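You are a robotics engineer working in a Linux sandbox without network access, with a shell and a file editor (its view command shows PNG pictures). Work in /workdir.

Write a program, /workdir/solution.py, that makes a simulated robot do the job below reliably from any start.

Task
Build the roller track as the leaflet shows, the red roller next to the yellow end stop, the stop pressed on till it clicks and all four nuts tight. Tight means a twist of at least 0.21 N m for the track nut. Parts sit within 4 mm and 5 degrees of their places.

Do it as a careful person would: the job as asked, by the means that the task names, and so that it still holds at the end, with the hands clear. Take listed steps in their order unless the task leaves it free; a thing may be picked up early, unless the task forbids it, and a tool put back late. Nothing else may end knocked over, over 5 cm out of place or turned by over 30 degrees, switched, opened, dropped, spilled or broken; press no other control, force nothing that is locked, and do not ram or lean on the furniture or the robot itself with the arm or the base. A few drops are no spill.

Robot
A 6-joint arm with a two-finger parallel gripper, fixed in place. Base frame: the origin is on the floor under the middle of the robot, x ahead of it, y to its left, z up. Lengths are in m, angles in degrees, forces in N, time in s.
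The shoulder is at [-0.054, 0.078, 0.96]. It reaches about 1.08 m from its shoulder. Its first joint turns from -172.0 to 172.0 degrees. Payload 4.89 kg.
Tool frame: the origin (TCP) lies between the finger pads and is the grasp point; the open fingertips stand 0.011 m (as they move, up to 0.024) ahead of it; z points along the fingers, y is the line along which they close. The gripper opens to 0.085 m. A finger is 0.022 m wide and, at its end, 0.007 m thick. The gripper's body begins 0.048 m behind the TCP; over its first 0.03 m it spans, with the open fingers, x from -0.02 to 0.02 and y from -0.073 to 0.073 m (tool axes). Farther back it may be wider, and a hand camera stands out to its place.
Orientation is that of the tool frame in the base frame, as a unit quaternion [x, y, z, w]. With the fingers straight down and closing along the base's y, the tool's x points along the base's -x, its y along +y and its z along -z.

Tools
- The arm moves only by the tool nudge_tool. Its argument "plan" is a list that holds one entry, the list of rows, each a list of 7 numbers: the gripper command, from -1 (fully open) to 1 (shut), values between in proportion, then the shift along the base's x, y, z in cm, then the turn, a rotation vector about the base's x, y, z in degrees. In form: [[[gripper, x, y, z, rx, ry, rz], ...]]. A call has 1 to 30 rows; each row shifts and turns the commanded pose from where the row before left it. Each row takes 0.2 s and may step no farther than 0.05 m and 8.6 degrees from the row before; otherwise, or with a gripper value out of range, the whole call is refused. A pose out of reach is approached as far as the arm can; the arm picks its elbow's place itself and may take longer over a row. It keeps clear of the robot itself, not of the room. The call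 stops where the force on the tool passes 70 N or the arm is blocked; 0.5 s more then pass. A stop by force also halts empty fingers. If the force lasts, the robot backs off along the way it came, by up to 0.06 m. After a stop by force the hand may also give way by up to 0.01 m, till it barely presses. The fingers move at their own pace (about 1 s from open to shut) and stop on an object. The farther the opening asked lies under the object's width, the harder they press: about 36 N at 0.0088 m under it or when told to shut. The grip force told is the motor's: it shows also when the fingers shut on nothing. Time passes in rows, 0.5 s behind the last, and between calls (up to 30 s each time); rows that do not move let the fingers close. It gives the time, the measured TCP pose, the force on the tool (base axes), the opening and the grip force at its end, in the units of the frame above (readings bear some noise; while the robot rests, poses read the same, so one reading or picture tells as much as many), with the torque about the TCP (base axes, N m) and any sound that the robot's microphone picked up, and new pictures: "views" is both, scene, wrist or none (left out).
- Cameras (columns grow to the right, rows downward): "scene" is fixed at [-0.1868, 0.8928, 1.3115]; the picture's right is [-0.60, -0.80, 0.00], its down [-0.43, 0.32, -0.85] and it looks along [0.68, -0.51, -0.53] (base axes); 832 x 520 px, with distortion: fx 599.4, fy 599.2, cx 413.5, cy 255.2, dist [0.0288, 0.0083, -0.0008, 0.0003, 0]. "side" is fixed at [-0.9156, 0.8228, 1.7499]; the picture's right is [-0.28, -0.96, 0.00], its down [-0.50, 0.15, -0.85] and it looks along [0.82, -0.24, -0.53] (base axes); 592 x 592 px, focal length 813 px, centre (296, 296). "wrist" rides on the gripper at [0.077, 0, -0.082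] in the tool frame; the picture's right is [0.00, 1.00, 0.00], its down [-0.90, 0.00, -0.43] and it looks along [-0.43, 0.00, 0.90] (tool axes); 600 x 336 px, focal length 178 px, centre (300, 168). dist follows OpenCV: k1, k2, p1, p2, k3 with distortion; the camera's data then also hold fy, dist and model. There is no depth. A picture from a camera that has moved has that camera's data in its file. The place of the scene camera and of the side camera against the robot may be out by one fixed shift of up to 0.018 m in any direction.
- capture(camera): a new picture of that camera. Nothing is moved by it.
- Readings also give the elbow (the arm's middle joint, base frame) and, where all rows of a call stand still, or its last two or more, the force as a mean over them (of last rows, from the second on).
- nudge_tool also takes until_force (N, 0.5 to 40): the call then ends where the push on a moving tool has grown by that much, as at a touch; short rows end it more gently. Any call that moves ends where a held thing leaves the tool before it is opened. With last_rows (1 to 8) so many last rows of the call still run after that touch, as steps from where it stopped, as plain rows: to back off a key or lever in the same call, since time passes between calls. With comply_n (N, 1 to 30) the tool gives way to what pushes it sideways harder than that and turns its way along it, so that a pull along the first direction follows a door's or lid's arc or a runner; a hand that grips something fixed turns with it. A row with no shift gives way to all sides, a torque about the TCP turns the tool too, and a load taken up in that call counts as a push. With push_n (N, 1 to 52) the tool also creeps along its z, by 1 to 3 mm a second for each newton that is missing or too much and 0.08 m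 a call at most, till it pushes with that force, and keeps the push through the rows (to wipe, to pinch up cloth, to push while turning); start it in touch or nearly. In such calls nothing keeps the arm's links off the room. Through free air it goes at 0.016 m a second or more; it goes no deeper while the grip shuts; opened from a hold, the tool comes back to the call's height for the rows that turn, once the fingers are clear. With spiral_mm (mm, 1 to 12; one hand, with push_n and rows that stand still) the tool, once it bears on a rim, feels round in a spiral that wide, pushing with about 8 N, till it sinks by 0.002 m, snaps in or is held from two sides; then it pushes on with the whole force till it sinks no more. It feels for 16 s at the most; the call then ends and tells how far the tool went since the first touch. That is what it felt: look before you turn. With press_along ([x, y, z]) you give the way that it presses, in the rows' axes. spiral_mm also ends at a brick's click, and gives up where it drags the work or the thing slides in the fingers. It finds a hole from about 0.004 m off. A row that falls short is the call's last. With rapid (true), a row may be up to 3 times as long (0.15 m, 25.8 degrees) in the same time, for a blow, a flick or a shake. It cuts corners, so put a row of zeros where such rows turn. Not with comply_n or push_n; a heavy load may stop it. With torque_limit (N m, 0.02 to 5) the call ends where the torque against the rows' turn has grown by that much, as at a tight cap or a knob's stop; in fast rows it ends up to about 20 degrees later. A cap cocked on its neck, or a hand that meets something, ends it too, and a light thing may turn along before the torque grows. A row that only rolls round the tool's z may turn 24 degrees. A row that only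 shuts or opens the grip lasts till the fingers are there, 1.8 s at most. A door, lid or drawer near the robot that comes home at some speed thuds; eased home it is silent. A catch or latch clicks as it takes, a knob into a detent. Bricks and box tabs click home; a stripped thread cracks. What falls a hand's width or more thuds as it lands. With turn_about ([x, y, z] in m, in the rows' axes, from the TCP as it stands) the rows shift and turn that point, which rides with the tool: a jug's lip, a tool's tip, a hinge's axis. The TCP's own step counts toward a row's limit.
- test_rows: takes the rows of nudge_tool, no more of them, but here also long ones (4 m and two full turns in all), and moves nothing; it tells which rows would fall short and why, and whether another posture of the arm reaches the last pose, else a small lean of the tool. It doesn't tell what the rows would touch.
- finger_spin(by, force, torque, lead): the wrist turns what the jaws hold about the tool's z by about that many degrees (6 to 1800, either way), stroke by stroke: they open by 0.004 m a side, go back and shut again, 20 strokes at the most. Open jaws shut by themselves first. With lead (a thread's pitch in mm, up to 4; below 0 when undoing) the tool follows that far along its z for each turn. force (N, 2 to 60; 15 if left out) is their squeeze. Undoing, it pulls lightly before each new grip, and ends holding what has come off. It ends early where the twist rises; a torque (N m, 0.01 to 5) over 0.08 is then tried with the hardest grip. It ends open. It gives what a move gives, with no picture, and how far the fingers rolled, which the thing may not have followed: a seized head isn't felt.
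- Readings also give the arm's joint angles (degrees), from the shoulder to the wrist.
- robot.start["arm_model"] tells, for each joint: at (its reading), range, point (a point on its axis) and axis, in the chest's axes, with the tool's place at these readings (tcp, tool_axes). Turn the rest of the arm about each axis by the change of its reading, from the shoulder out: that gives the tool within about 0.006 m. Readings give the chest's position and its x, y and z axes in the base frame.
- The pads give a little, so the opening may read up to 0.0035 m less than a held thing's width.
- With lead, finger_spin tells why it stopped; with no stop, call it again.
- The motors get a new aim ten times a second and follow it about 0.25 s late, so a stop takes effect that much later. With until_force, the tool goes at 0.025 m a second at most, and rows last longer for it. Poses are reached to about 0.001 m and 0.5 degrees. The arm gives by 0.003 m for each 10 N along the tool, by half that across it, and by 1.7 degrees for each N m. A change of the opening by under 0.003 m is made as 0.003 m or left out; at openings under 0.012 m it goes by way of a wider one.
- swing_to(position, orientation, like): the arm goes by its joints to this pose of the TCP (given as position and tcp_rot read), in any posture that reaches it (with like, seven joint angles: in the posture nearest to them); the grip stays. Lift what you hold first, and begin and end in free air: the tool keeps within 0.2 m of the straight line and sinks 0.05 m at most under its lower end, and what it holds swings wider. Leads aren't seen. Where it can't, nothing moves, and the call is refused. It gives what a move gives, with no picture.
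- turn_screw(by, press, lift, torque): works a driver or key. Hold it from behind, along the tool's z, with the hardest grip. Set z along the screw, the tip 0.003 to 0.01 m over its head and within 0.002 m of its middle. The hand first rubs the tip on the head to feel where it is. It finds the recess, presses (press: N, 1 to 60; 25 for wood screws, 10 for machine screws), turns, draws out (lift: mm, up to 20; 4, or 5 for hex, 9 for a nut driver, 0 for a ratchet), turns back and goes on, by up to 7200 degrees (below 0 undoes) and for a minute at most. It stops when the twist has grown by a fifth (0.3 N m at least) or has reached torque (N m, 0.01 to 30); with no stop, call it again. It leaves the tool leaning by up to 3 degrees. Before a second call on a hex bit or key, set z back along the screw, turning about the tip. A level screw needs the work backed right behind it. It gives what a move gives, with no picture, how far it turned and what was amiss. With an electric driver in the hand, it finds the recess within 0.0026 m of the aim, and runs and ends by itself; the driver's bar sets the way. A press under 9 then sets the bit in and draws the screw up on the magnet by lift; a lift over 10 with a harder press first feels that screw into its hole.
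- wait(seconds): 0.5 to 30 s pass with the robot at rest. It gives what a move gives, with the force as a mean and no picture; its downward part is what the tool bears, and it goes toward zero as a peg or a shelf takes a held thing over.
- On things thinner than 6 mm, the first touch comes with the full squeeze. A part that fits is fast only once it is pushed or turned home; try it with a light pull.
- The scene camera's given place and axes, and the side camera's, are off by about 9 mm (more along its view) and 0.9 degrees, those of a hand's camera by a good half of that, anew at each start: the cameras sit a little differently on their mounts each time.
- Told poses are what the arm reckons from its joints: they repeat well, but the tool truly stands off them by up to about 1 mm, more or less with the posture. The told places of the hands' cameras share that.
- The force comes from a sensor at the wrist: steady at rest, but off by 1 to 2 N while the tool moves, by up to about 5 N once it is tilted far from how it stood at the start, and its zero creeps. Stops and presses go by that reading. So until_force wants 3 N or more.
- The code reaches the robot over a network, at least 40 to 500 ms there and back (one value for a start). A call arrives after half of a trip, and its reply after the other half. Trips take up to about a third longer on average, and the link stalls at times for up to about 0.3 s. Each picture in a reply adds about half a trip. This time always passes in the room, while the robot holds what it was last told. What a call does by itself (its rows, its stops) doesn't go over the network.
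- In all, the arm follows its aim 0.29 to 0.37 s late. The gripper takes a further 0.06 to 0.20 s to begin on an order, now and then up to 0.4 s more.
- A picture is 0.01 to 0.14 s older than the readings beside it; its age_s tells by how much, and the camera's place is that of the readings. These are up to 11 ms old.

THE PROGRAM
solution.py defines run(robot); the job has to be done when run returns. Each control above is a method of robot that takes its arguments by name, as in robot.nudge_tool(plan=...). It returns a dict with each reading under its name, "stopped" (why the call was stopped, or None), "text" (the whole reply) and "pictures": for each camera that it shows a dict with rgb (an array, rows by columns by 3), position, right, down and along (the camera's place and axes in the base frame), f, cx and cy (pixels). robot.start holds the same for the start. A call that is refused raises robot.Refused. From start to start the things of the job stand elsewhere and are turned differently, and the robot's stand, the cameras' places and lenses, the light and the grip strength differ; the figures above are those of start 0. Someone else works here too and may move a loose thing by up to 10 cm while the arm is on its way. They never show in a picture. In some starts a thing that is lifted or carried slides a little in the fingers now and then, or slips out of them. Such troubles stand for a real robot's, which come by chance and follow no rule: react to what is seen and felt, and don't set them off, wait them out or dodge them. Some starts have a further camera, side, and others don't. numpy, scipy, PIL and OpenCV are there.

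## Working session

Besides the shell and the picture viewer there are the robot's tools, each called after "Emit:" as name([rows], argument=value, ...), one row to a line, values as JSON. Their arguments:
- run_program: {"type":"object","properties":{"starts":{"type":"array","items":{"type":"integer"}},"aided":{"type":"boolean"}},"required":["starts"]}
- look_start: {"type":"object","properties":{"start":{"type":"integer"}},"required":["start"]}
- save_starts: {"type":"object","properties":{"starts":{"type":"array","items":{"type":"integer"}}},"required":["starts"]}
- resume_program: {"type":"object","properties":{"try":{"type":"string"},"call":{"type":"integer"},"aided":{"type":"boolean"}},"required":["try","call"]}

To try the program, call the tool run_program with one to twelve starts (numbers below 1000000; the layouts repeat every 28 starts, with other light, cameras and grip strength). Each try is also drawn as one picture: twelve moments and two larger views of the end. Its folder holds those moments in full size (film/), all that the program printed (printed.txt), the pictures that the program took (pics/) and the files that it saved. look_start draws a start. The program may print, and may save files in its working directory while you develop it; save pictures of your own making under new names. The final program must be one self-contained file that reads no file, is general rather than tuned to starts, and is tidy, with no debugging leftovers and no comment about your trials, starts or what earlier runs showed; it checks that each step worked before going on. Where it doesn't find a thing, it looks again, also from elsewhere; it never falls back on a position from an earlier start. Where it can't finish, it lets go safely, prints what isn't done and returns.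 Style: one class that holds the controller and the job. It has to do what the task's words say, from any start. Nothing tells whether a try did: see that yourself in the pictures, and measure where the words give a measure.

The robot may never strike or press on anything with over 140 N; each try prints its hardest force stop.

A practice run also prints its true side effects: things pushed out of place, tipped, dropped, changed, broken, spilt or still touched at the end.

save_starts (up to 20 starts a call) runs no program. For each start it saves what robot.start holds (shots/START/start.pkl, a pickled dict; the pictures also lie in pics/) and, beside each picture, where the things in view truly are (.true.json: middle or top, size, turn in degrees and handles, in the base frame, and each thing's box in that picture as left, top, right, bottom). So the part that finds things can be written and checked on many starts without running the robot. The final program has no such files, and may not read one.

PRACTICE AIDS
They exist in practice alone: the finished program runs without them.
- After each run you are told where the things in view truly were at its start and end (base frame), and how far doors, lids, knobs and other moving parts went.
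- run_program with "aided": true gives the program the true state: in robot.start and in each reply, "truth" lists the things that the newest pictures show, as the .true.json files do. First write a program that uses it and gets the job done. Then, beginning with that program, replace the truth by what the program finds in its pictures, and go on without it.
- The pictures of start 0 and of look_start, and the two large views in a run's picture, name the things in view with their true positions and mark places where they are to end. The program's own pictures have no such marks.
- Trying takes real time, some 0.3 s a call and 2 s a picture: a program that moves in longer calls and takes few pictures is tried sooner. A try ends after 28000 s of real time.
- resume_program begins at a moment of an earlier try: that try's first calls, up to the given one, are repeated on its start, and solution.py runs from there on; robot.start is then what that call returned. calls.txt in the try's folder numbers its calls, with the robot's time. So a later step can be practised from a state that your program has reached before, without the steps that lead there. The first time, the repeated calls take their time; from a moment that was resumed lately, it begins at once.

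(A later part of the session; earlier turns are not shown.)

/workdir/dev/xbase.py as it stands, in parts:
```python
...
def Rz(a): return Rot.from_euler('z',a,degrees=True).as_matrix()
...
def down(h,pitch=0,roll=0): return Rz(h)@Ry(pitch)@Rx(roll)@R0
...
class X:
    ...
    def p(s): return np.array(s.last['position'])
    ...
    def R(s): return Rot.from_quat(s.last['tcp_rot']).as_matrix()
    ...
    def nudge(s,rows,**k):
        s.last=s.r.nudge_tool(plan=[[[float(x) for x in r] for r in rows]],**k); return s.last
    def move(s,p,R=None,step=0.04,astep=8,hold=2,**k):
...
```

```bash
cd /workdir; ls runs/003_start0 runs/003_start0/pics; cut -c1-250 runs/003_start0/printed.txt; cat runs/003_start0/calls.txt | cut -c1-200
cat > dev/sheet.py <<'E'
import sys,cv2,numpy as np,glob,os
def sheet(files,out,cols=2,sc=1.5):
    ims=[]
    for f in files:
        im=cv2.imread(f); im=cv2.resize(im,(int(600*sc),int(336*sc)),interpolation=cv2.INTER_CUBIC)
        cv2.putText(im,os.path.basename(f)[:10],(5,22),0,0.7,(0,255,255),2); ims.append(im)
    while len(ims)%cols: ims.append(np.zeros_like(ims[0]))
    cv2.imwrite(out,np.vstack([np.hstack(ims[i:i+cols]) for i in range(0,len(ims),cols)]))
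if __name__=='__main__':
    fs=sorted(glob.glob(sys.argv[1]+'/pics/*wrist.png')); a,b=int(sys.argv[2]),int(sys.argv[3])
    sheet(fs[a:b],sys.argv[4] if len(sys.argv)>4 else '/workdir/v/a.png',int(sys.argv[5]) if len(sys.argv)>5 else 2,float(sys.argv[6]) if len(sys.argv)>6 else 1.5)
E
python3 dev/sheet.py runs/003_start0 0 6 v/a.png;python3 dev/sheet.py runs/003_start0 6 12 v/b.png;python3 dev/sheet.py runs/003_start0 12 19 v/c.png
```

```text
runs/003_start0:
calls.txt
film
film.png
pics
printed.txt
solution.py

runs/003_start0/pics:
000_scene.json
000_scene.png
000_side.json
000_side.png
000_wrist.json
000_wrist.png
001_wrist.json
001_wrist.png
002_wrist.json
002_wrist.png
003_wrist.json
003_wrist.png
006_wrist.json
006_wrist.png
007_wrist.json
007_wrist.png
009_wrist.json
009_wrist.png
011_wrist.json
011_wrist.png
013_wrist.json
013_wrist.png
014_wrist.json
014_wrist.png
015_wrist.json
015_wrist.png
017_wrist.json
017_wrist.png
020_wrist.json
020_wrist.png
021_wrist.json
021_wrist.png
022_wrist.json
022_wrist.png
025_wrist.json
025_wrist.png
028_wrist.json
028_wrist.png
029_wrist.json
029_wrist.png
031_wrist.json
031_wrist.png
[{'name': 'track bed', 'centre': [0.651, 0.454, 0.769], 'size': [0.31, 0.2, 0.058], 'yaw': -44.0, 'tilt': 0, 'foot_top_z': [0.74, 0.798]}, {'name': 'side rail', 'centre': [0.785, 0.285, 0.755], 'size': [0.3, 0.02, 0.03], 'yaw': 49.0, 'tilt': 0, 'foot
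 t 3.0 p [0.5498, 0.4001, 1.0498] q [-0.383, 0.924, -0.002, 0.001] F [-0.6, 0.8, -0.1] T [-0.12, -0.08, -0.02] w 0.0851 0.0 stop None
time: 3.0
position: [0.5498, 0.4001, 1.0498]
tcp_rot: [-0.383, 0.924, -0.002, 0.001]
wrist_force: [-0.6, 0.8, -0.1]
mean force: [0.2, 0.28, 0.37]
ft_torque: [-0.12, -0.08, -0.02]
width: 0.0851
grasp_force: 0.0
joint angles: [27.1, 18.1, 0.0, 82.5, 100.7, 90.2, -18.0]
elbow: [0.1749, 0.0661, 1.3641]
joints allow a turn about the tool's z of: [190.0, -150.0]
chest position: [0.0003, -0.0001, 0.9599]
chest axes: [[1.0, 0.0, 0.0], [0.0, 1.0, 0.0], [0.0, 0.0, 1.0]]
 t 4.8 p [0.5999, 0.4205, 0.9502] q [-0.383, 0.924, 0.003, 0.0] F [-0.4, 0.0, -0.1] T [0.0, -0.05, 0.0] w 0.0851 0.0 stop None
cam t 7.0 p [0.6986, 0.5866, 0.9706] q [-0.32, 0.924, 0.067, 0.2] F [-0.6, -0.8, 0.4] T [0.06, -0.1, -0.01] w 0.0851 0.0 stop None
 t 9.2 p [0.6002, 0.4198, 0.9505] q [-0.38, 0.925, 0.001, -0.001] F [-0.1, 0.5, 0.3] T [-0.07, -0.03, -0.02] w 0.0851 0.2 stop None
cam t 10.9 p [0.661, 0.464, 0.8621] q [-0.38, 0.915, -0.052, -0.126] F [0.8, 1.2, 0.0] T [-0.13, 0.12, 0.01] w 0.0851 0.0 stop None
cam t 12.9 p [0.7408, 0.3604, 0.8352] q [-0.383, 0.924, 0.001, 0.002] F [-0.6, 0.7, 0.1] T [-0.1, -0.12, -0.02] w 0.0851 0.1 stop None
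cam t 15.5 p [0.5543, 0.5409, 0.8335] q [-0.383, 0.924, 0.001, 0.002] F [0.1, -0.2, -0.1] T [0.02, 0.0, -0.01] w 0.0851 0.0 stop None
 t 17.7 p [0.5995, 0.42, 0.9504] q [-0.381, 0.925, -0.002, -0.002] F [-0.4, 0.4, 0.5] T [-0.05, -0.06, 0.01] w 0.0851 0.1 stop None
cam t 21.1 p [0.7978, 0.2738, 0.8247] q [0.348, 0.933, 0.033, -0.084] F [-1.1, 0.5, 0.1] T [-0.09, -0.15, 0.01] w 0.0851 0.2 stop None
cam t 22.9 p [0.7644, 0.1723, 0.8247] q [0.381, 0.92, 0.036, -0.086] F [-0.4, 0.2, -0.1] T [-0.01, -0.07, -0.03] w 0.0851 0.1 stop None
cam t 24.9 p [0.8697, 0.111, 0.8248] q [0.349, 0.933, 0.031, -0.084] F [-0.5, 0.7, -0.3] T [-0.1, -0.06, -0.01] w 0.0851 0.0 stop None
cam t 28.3 p [0.675, 0.1053, 0.7951] q [-0.383, 0.924, -0.003, -0.001] F [0.5, 0.3, 0.0] T [-0.03, 0.07, -0.02] w 0.0851 0.0 stop None
cam t 30.5 p [0.8256, 0.0015, 0.795] q [-0.414, 0.91, 0.002, -0.001] F [0.3, 0.7, 0.1] T [-0.1, 0.06, -0.01] w 0.0851 0.0 stop None
 t 33.9 p [0.5997, 0.2995, 0.9503] q [0.002, 1.0, -0.002, 0.001] F [0.7, -0.2, 0.4] T [0.03, 0.06, -0.02] w 0.0851 0.0 stop None
cam t 36.0 p [0.6062, 0.228, 0.8021] q [0.241, 0.971, 0.0, 0.002] F [-0.2, 0.4, 0.4] T [-0.04, -0.02, -0.01] w 0.0851 0.0 stop None
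cam t 38.0 p [0.5511, 0.2571, 0.8247] q [0.232, 0.939, -0.062, 0.246] F [1.1, -0.1, 0.6] T [0.06, 0.18, -0.06] w 0.0851 0.0 stop None
cam t 43.8 p [0.6111, 0.2245, 0.8365] q [0.967, -0.241, -0.081, -0.019] F [-0.4, 0.5, -0.5] T [-0.07, -0.05, 0.02] w 0.0851 0.1 stop None
 t 47.8 p [0.5005, 0.3998, 0.9496] q [-0.382, 0.924, -0.001, 0.001] F [0.4, 0.1, 0.0] T [0.0, 0.04, -0.02] w 0.0851 0.0 stop None
cam t 50.0 p [0.4551, 0.435, 0.7883] q [-0.382, 0.924, 0.0, 0.0] F [0.2, 0.1, 0.5] T [-0.01, 0.02, -0.02] w 0.0851 0.2 stop None
 t 52.4 p [0.4002, 0.6003, 0.9493] q [-0.382, 0.924, -0.001, 0.001] F [0.1, -0.1, -0.2] T [0.02, -0.01, -0.02] w 0.0851 0.1 stop None
cam t 54.3 p [0.3321, 0.6717, 0.8584] q [-0.318, 0.943, -0.028, -0.089] F [0.5, 1.0, -0.2] T [-0.13, 0.08, 0.01] w 0.0851 0.2 stop None
cam t 56.3 p [0.2503, 0.6098, 0.8221] q [-0.311, 0.935, 0.056, 0.16] F [0.4, -0.3, 0.9] T [0.0, 0.09, -0.04] w 0.0851 0.0 stop None
cam t 59.9 p [0.3356, 0.6526, 0.8287] q [0.443, 0.892, 0.04, -0.083] F [-0.3, -0.1, 0.0] T [0.0, -0.05, -0.02] w 0.0851 0.1 stop None
time: 59.9
position: [0.3356, 0.6526, 0.8287]
tcp_rot: [0.443, 0.892, 0.04, -0.083]
wrist_force: [-0.3, -0.1, 0.0]
mean force: [-0.33, 0.3, -0.1]
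ft_torque: [0.0, -0.05, -0.02]
width: 0.0851
grasp_force: 0.1
joint angles: [52.6, 37.8, 0.0, 88.8, 129.3, 79.8, 105.8]
elbow: [0.2122, 0.211, 1.2959]
joints allow a turn about the tool's z of: [70.0, -280.0]
chest position: [0.0003, -0.0001, 0.9599]
chest axes: [[1.0, 0.0, 0.0], [0.0, 1.0, 0.0], [0.0, 0.0, 1.0]]
[{'name': 'track bed', 'centre': [0.651, 0.454, 0.769], 'size': [0.31, 0.2, 0.058], 'yaw': -44.0, 'tilt': 0, 'foot_top_z': [0.74, 0.798]}, {'name': 'side rail', 'centre': [0.785, 0.285, 0.755], 'size': [0.3, 0.02, 0.03], 'yaw': 49.0, 'tilt': 0, 'foot
1 3.0 s nudge_tool
2 4.8 s nudge_tool
3 7.0 s nudge_tool
4 9.2 s nudge_tool
5 10.9 s nudge_tool
6 12.9 s nudge_tool
7 15.5 s nudge_tool
8 17.7 s nudge_tool
9 21.1 s nudge_tool
10 22.9 s nudge_tool
11 24.9 s nudge_tool
12 28.3 s nudge_tool
13 30.5 s nudge_tool
14 33.9 s nudge_tool
15 36.0 s nudge_tool
16 38.0 s nudge_tool
17 43.8 s nudge_tool
18 47.8 s nudge_tool
19 50.0 s nudge_tool
20 52.4 s nudge_tool
21 54.3 s nudge_tool
22 56.3 s nudge_tool
23 59.9 s nudge_tool
```

View /workdir/v/a.png

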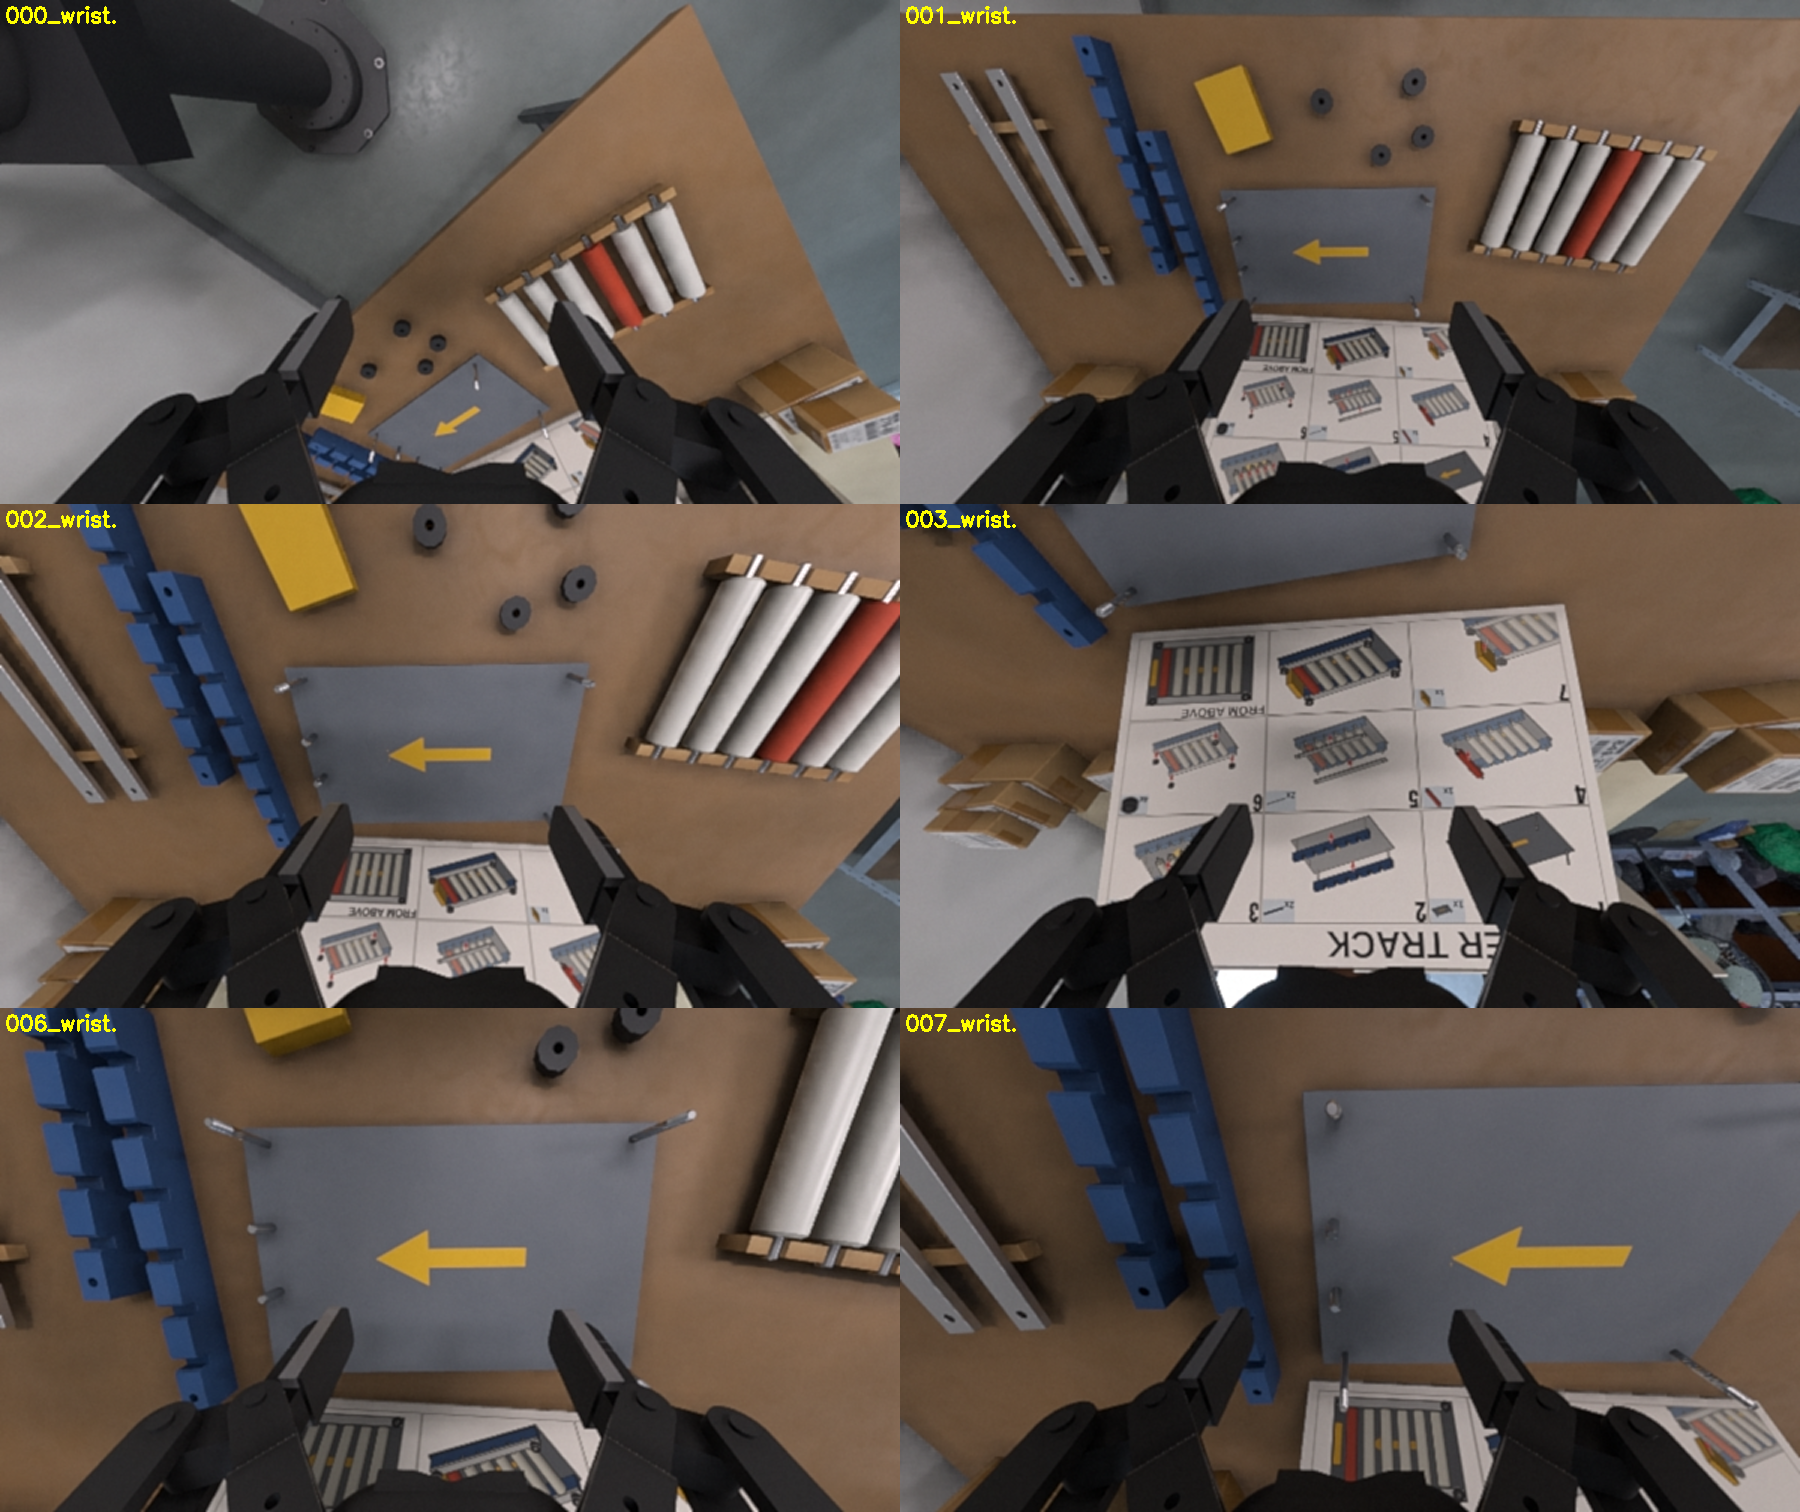

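View /workdir/v/b.png

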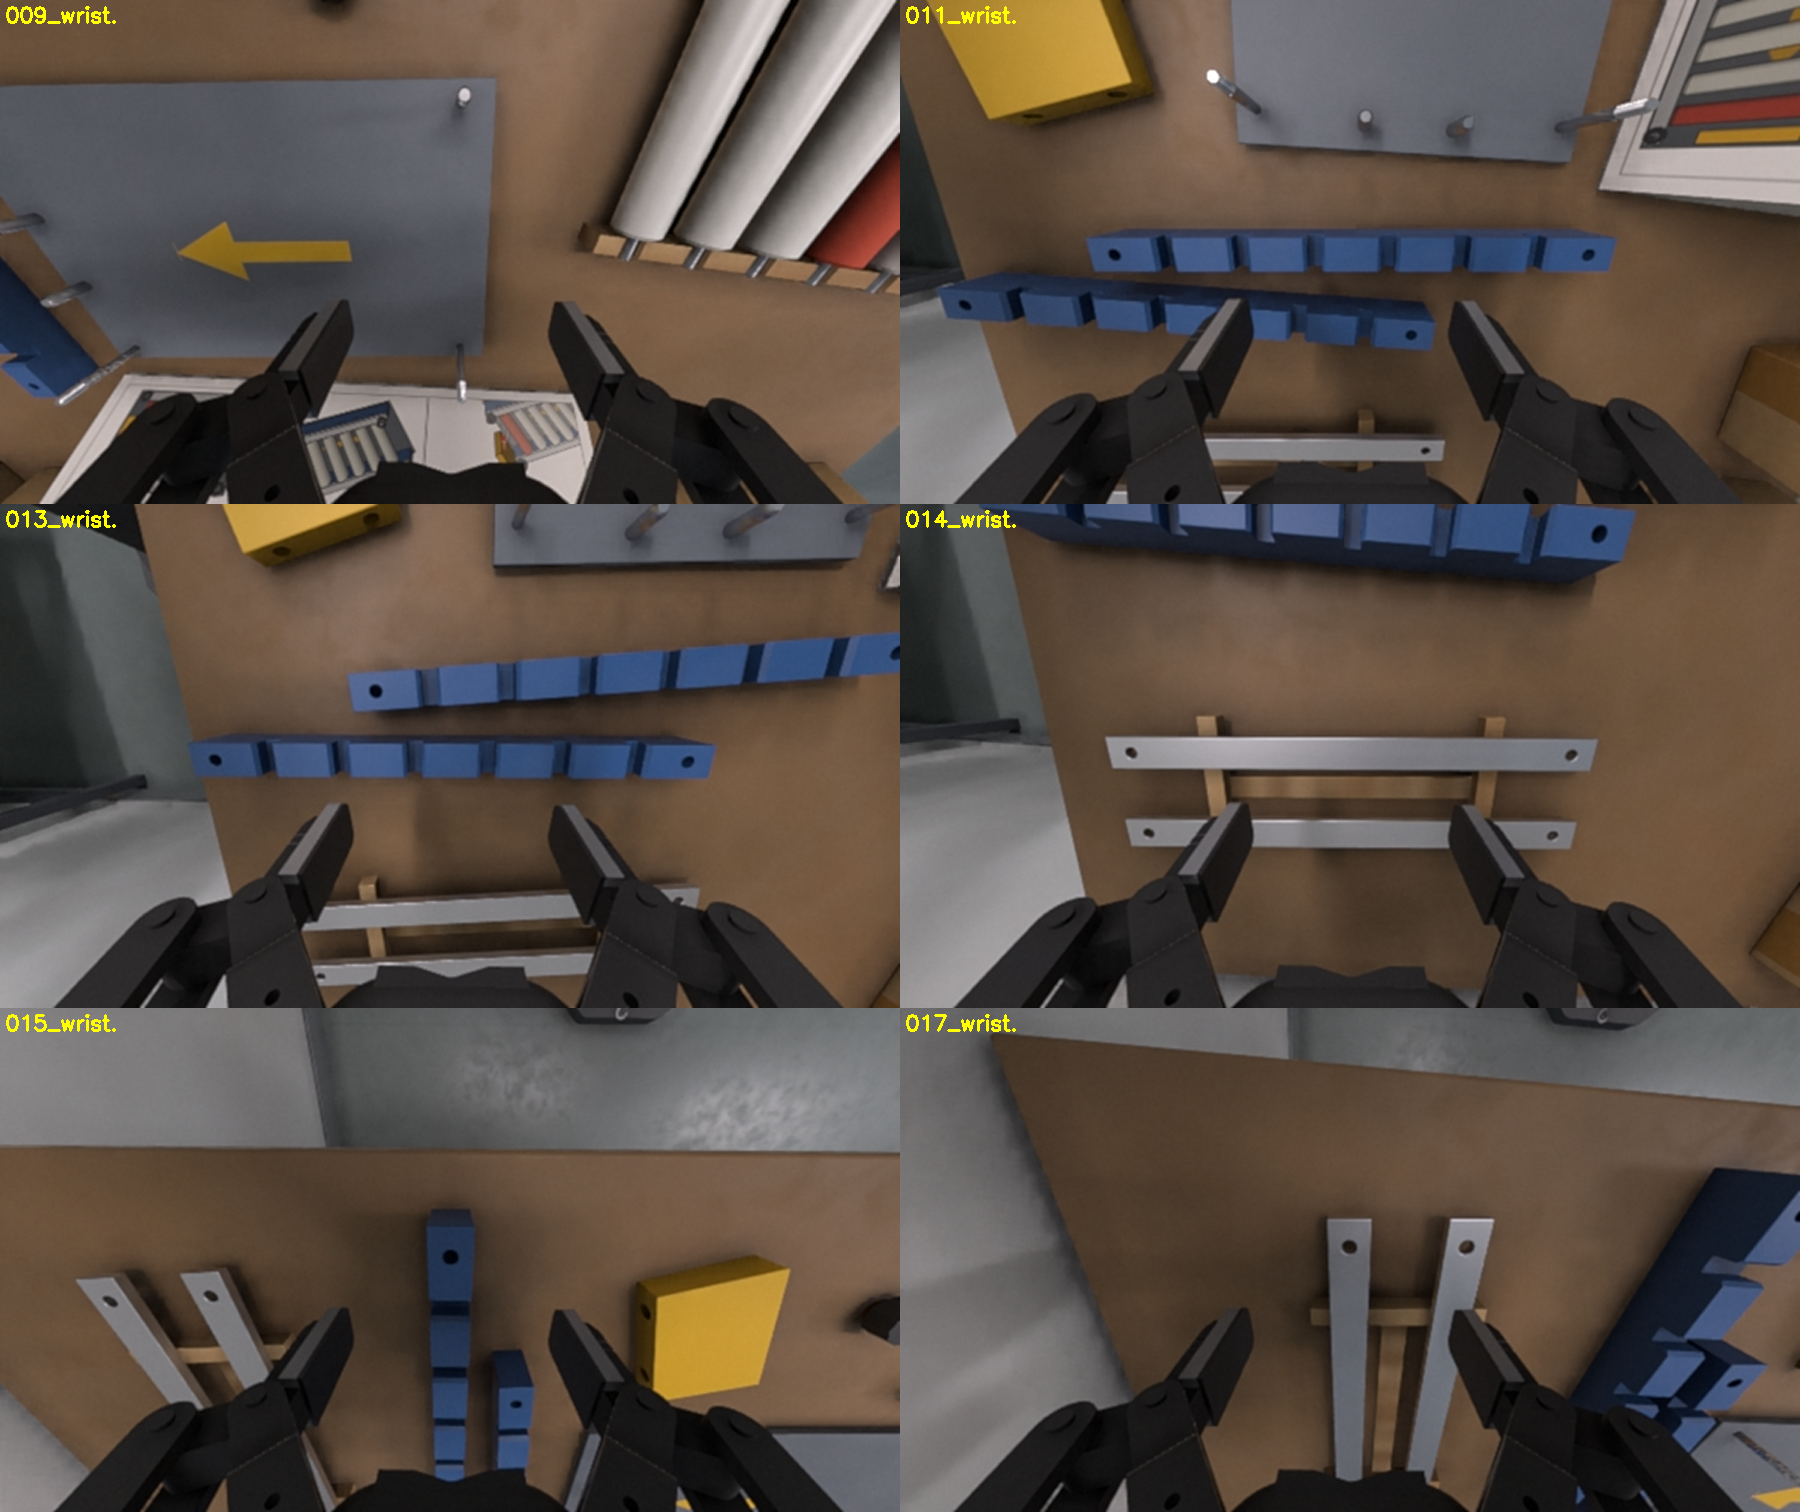

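View /workdir/v/c.png

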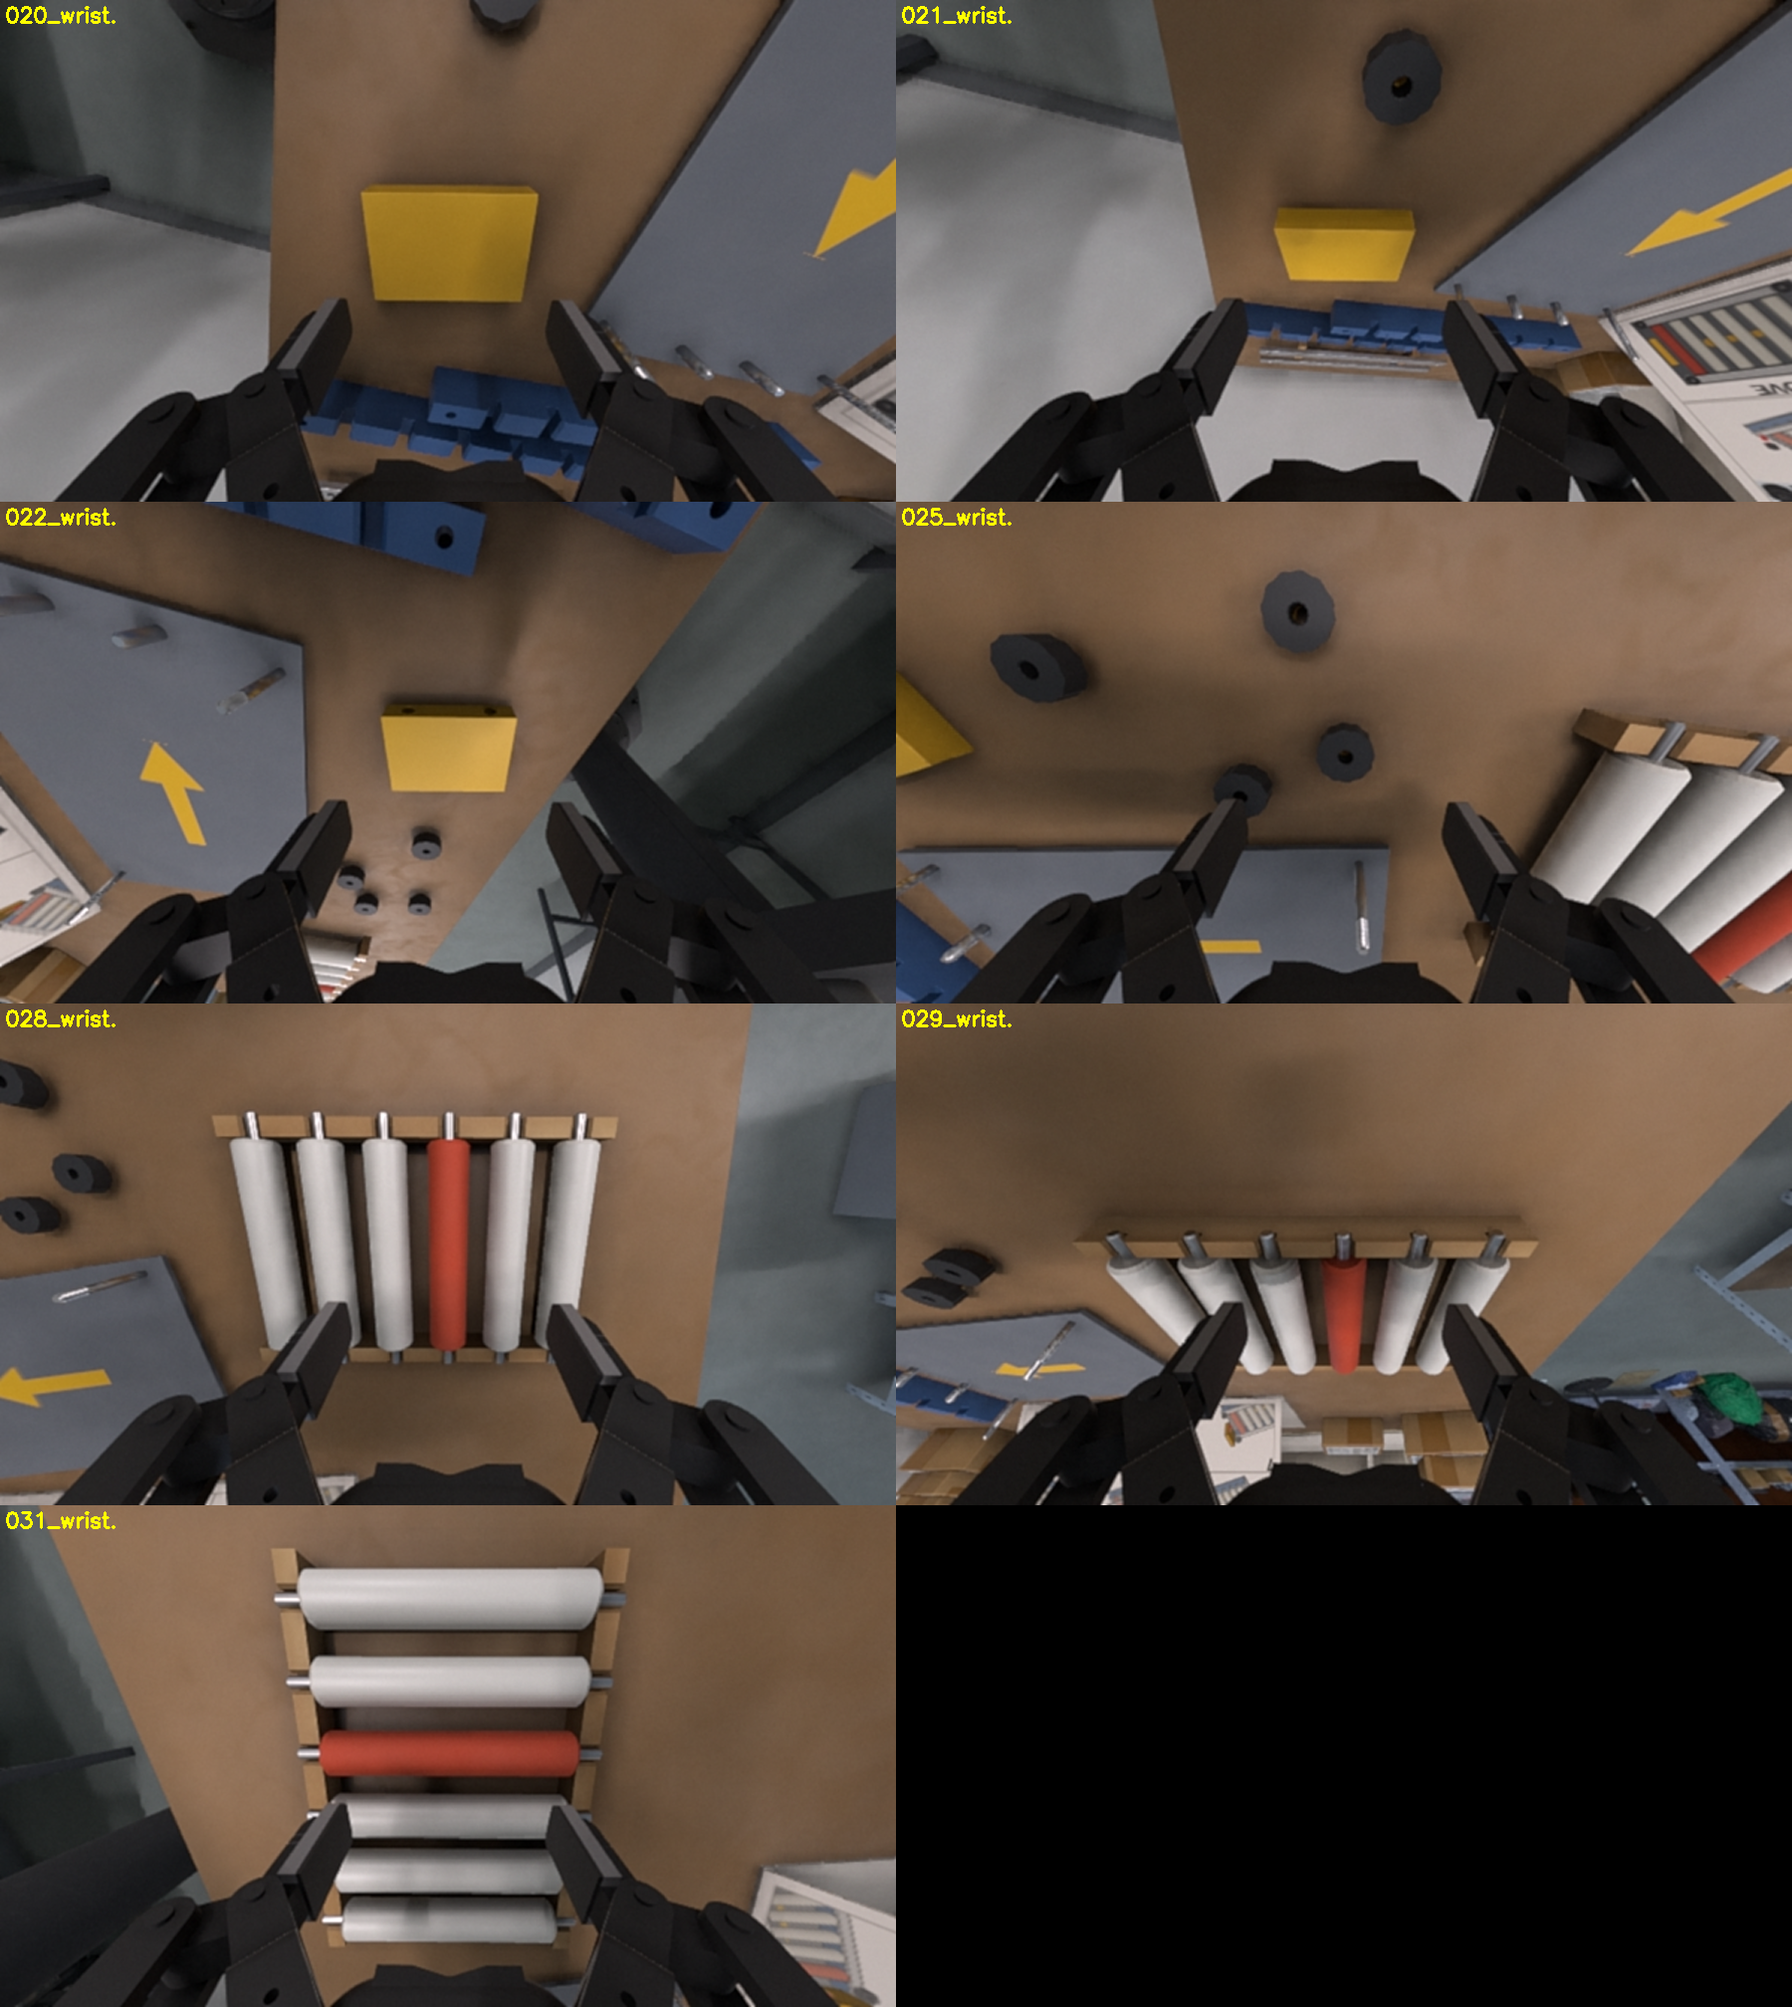

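```bash
cd /workdir; cat dev/xbase.py > solution.py; cat >> solution.py <<'E'
def run(robot):
    x=X(robot)
    def camR(p): return np.array([p['right'],p['down'],p['along']]).T
    M=np.array([[0,1,0],[-0.9031,0,-0.4295],[-0.4295,0,0.9031]]).T
    def rep(tag,P,R):
        r=x.last; s=''
        if 'wrist' in r.get('pictures',{}):
            C=camR(r['pictures']['wrist']); s='cam rot err %s'%np.round(Rot.from_matrix(C@M.T@R.T).as_rotvec(degrees=True),3)+' campos %s'%np.round((r['pictures']['wrist']['position']-P-R@[0.077,0,-0.082])*1000,2)
        print(tag,r['time'],'dp',np.round((x.p-P)*1000,2),'dr',np.round(Rot.from_matrix(x.R@R.T).as_rotvec(degrees=True),2),s,r['joint angles'])
    P=np.array([0.6,0.42,0.95]);R=down(-44)
    x.move(P,R,views='wrist'); rep('move',P,R)
    print({k:v for k,v in x.last.items() if k not in('pictures','text','truth')})
    for i in range(2):
        x.last=robot.wait(seconds=1); rep('wait',P,R)
    c=robot.capture(camera='wrist'); print(c.keys()); print(c['text']); print(np.round(Rot.from_matrix(camR(c['pictures']['wrist'])@M.T@R.T).as_rotvec(degrees=True),3))
    for i in range(3):
        x.nudge([[-1,0,0,0,0,0,0]]*2,views='wrist'); rep('zero',P,R)
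    for i in range(5):
        x.move(P,R,views='wrist'); rep('again',P,R)
    for i in range(5):
        x.nudge([[-1,0,0,-0.2,0,0,0]]*2,views='wrist'); P=P-[0,0,0.004]; rep('down4',P,R)
    for i in range(3):
        x.nudge([[-1,0,0,-0.2,0,0,0]]*5,views='wrist',until_force=5); P=P-[0,0,0.01]; rep('down10 uf',P,R)
    for i in range(5):
        x.nudge([[-1,0.02,0,0,0,0,0]],views='wrist'); P=P+[0.0002,0,0]; rep('x.2',P,R)
    for i in range(5):
        x.nudge([[-1,0,0,0,0,0,0.1]],views='wrist'); R=Rz(.1)@R; rep('rz.1',P,R)
    for i in range(6):
        P=P+[0.05*(-1)**i,0.05,0]
        x.move(P,R,views='wrist',hold=0); rep('far',P,R)
        for k in range(2):
            x.move(P,R,hold=0); rep('  fix',P,R)
E
```

```text
(no output)
```

Emit:
run_program(starts=[0])

```text
start 0: the program ran to its end; ended at 58 s after 48 calls; force stops 0; side effects: none; picture: runs/004_start0/film.png
truly, at the start (base frame, m): track bed middle [0.651, 0.454, 0.769], turned -44.0 degrees; side rail middle [0.785, 0.285, 0.755], turned 49.0 degrees; keeper bar middle [0.857, 0.122, 0.755], turned 49.0 degrees; side rail middle [0.753, 0.184, 0.755], turned 45.0 degrees; keeper bar middle [0.899, 0.085, 0.755], turned 49.0 degrees; track roller middle [0.351, 0.632, 0.76], turned -53.0 degrees; track roller middle [0.377, 0.598, 0.76], turned -53.0 degrees; track roller middle [0.404, 0.564, 0.76], turned -53.0 degrees; track roller middle [0.273, 0.734, 0.76], turned -53.0 degrees; track roller middle [0.299, 0.7, 0.76], turned -53.0 degrees; brake roller middle [0.325, 0.666, 0.76], turned -53.0 degrees; track nut middle [0.442, 0.422, 0.748], turned -175.0 degrees; track nut middle [0.413, 0.367, 0.748], turned 21.0 degrees; track nut middle [0.507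, 0.302, 0.748], turned -45.0 degrees; track nut middle [0.496, 0.401, 0.748], turned -24.0 degrees; end stop middle [0.594, 0.234, 0.749], turned 152.0 degrees
truly, at the end (base frame, m): track bed middle [0.651, 0.454, 0.769], turned -44.0 degrees; side rail middle [0.785, 0.285, 0.755], turned 49.0 degrees; keeper bar middle [0.857, 0.122, 0.755], turned 49.0 degrees; side rail middle [0.753, 0.184, 0.755], turned 45.0 degrees; keeper bar middle [0.899, 0.085, 0.755], turned 49.0 degrees; track roller middle [0.351, 0.632, 0.76], turned -53.0 degrees; track roller middle [0.377, 0.598, 0.76], turned -53.0 degrees; track roller middle [0.404, 0.564, 0.76], turned -53.0 degrees; track roller middle [0.273, 0.734, 0.76], turned -53.0 degrees; track roller middle [0.299, 0.7, 0.76], turned -53.0 degrees; brake roller middle [0.325, 0.666, 0.76], turned -53.0 degrees; track nut middle [0.442, 0.422, 0.748], turned -175.0 degrees; track nut middle [0.413, 0.367, 0.748], turned 21.0 degrees; track nut middle [0.507, 0.302, 0.748], turned -45.0 degrees; track nut middle [0.496, 0.401, 0.748], turned -24.0 degrees; end stop middle [0.594, 0.234, 0.749], turned 152.0 degrees
.03   0.167 -0.152] campos [-0.23  0.8   0.1 ] [26.6, 31.7, 0.0, 85.4, 116.9, 90.0, 70.5]
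rz.1 37.5 dp [-0.4  0.6  0.6] dr [-0.02  0.26 -0.34] cam rot err [-0.03   0.167 -0.252] campos [-0.14  0.9   0.1 ] [26.6, 31.7, 0.0, 85.4, 116.9, 90.0, 70.5]
rz.1 38.5 dp [-0.4  0.6  0.6] dr [-0.02  0.26 -0.44] cam rot err [-0.029  0.168 -0.352] campos [-0.05  1.    0.1 ] [26.6, 31.7, 0.0, 85.4, 116.9, 90.0, 70.5]
far 39.7 dp [-0.1 -0.4 -0.4] dr [-0.06  0.15  0.17] cam rot err [-0.019  0.164  0.204] campos [-0.05 -0.9  -0.8 ] [28.2, 40.8, 0.0, 70.2, 110.8, 90.0, 71.6]
  fix 40.7 dp [ 0.  -0.4 -0.2] dr [0.04 0.11 0.07]  [28.2, 40.7, 0.0, 70.4, 111.1, 89.9, 71.6]
  fix 41.7 dp [ 0.5  0.3 -0.3] dr [0.04 0.11 0.17]  [28.2, 40.8, 0.0, 70.1, 110.9, 89.9, 71.6]
far 42.8 dp [-0.3 -0.1  0.2] dr [-0.28 -0.38  0.07] cam rot err [-0.237 -0.417  0.121] campos [-1.25  0.1  -1.1 ] [33.7, 40.0, 0.0, 71.6, 111.7, 90.5, 77.1]
  fix 43.8 dp [-0.1 -0.1  0.2] dr [0.04 0.11 0.07]  [33.5, 40.0, 0.0, 71.5, 111.5, 89.9, 76.9]
  fix 44.8 dp [0.5 0.7 0.1] dr [ 0.53 -0.21 -0.4 ]  [33.5, 39.9, 0.0, 71.7, 112.1, 89.7, 77.4]
far 46.0 dp [-1.1 -0.4 -0.2] dr [-0.13  0.3   0.32] cam rot err [-0.097  0.275  0.295] campos [-1.15 -0.8  -0.4 ] [34.6, 50.5, 0.0, 52.4, 102.6, 90.0, 77.8]
  fix 47.0 dp [ 0.7 -0.4 -0.1] dr [-0.34 -0.23 -0.19]  [34.7, 50.7, 0.0, 52.2, 102.8, 90.4, 78.4]
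  fix 48.0 dp [0.  0.5 0.2] dr [ 0.36 -0.02 -0.19]  [34.5, 50.4, 0.0, 52.8, 103.5, 89.8, 78.3]
far 49.4 dp [-0.2 -0.1 -0.2] dr [-0.17  0.19  0.32] cam rot err [-0.106  0.164  0.309] campos [-0.45 -0.4  -0.7 ] [39.5, 50.9, 0.0, 51.7, 102.4, 90.0, 82.7]
  fix 50.4 dp [ 0.5  0.4 -0.3] dr [ 0.36 -0.02 -0.19]  [39.5, 50.8, 0.0, 52.1, 103.2, 89.8, 83.2]
  fix 51.3 dp [-0.2 -0.3  1. ] dr [-0.34 -0.23  0.32]  [39.6, 50.9, 0.0, 51.7, 102.5, 90.4, 82.8]
far 52.5 dp [-0.7 -0.  -0.2] dr [-0.06  0.15 -0.19] cam rot err [-0.051  0.226 -0.16 ] campos [-0.25 -0.   -0.4 ] [39.9, 67.4, 0.0, 19.9, 87.0, 89.9, 83.6]
  fix 53.5 dp [ 0.2  0.5 -0.9] dr [-0.06  0.15 -0.19]  [40.0, 67.7, 0.0, 19.2, 86.8, 89.9, 83.6]
  fix 54.4 dp [0.4 0.1 0.3] dr [ 0.36 -0.02  0.32]  [39.9, 66.9, 0.0, 20.9, 88.1, 89.8, 83.1]
far 55.5 dp [-0.1 -0.2  0.1] dr [-0.34 -0.23 -0.19] cam rot err [-0.364 -0.26  -0.224] campos [-0.85  0.3  -1.2 ] [44.6, 70.7, 0.0, 13.2, 83.8, 90.5, 88.4]
  fix 56.6 dp [ 0.  -0.3  0.2] dr [-0.06  0.15  0.32]  [44.5, 70.8, 0.0, 13.0, 83.6, 89.9, 87.7]
  fix 57.5 dp [ 0.4  0.3 -0.2] dr [ 0.36 -0.02 -0.29]  [44.5, 69.9, 0.0, 14.9, 85.1, 89.8, 88.2]
```

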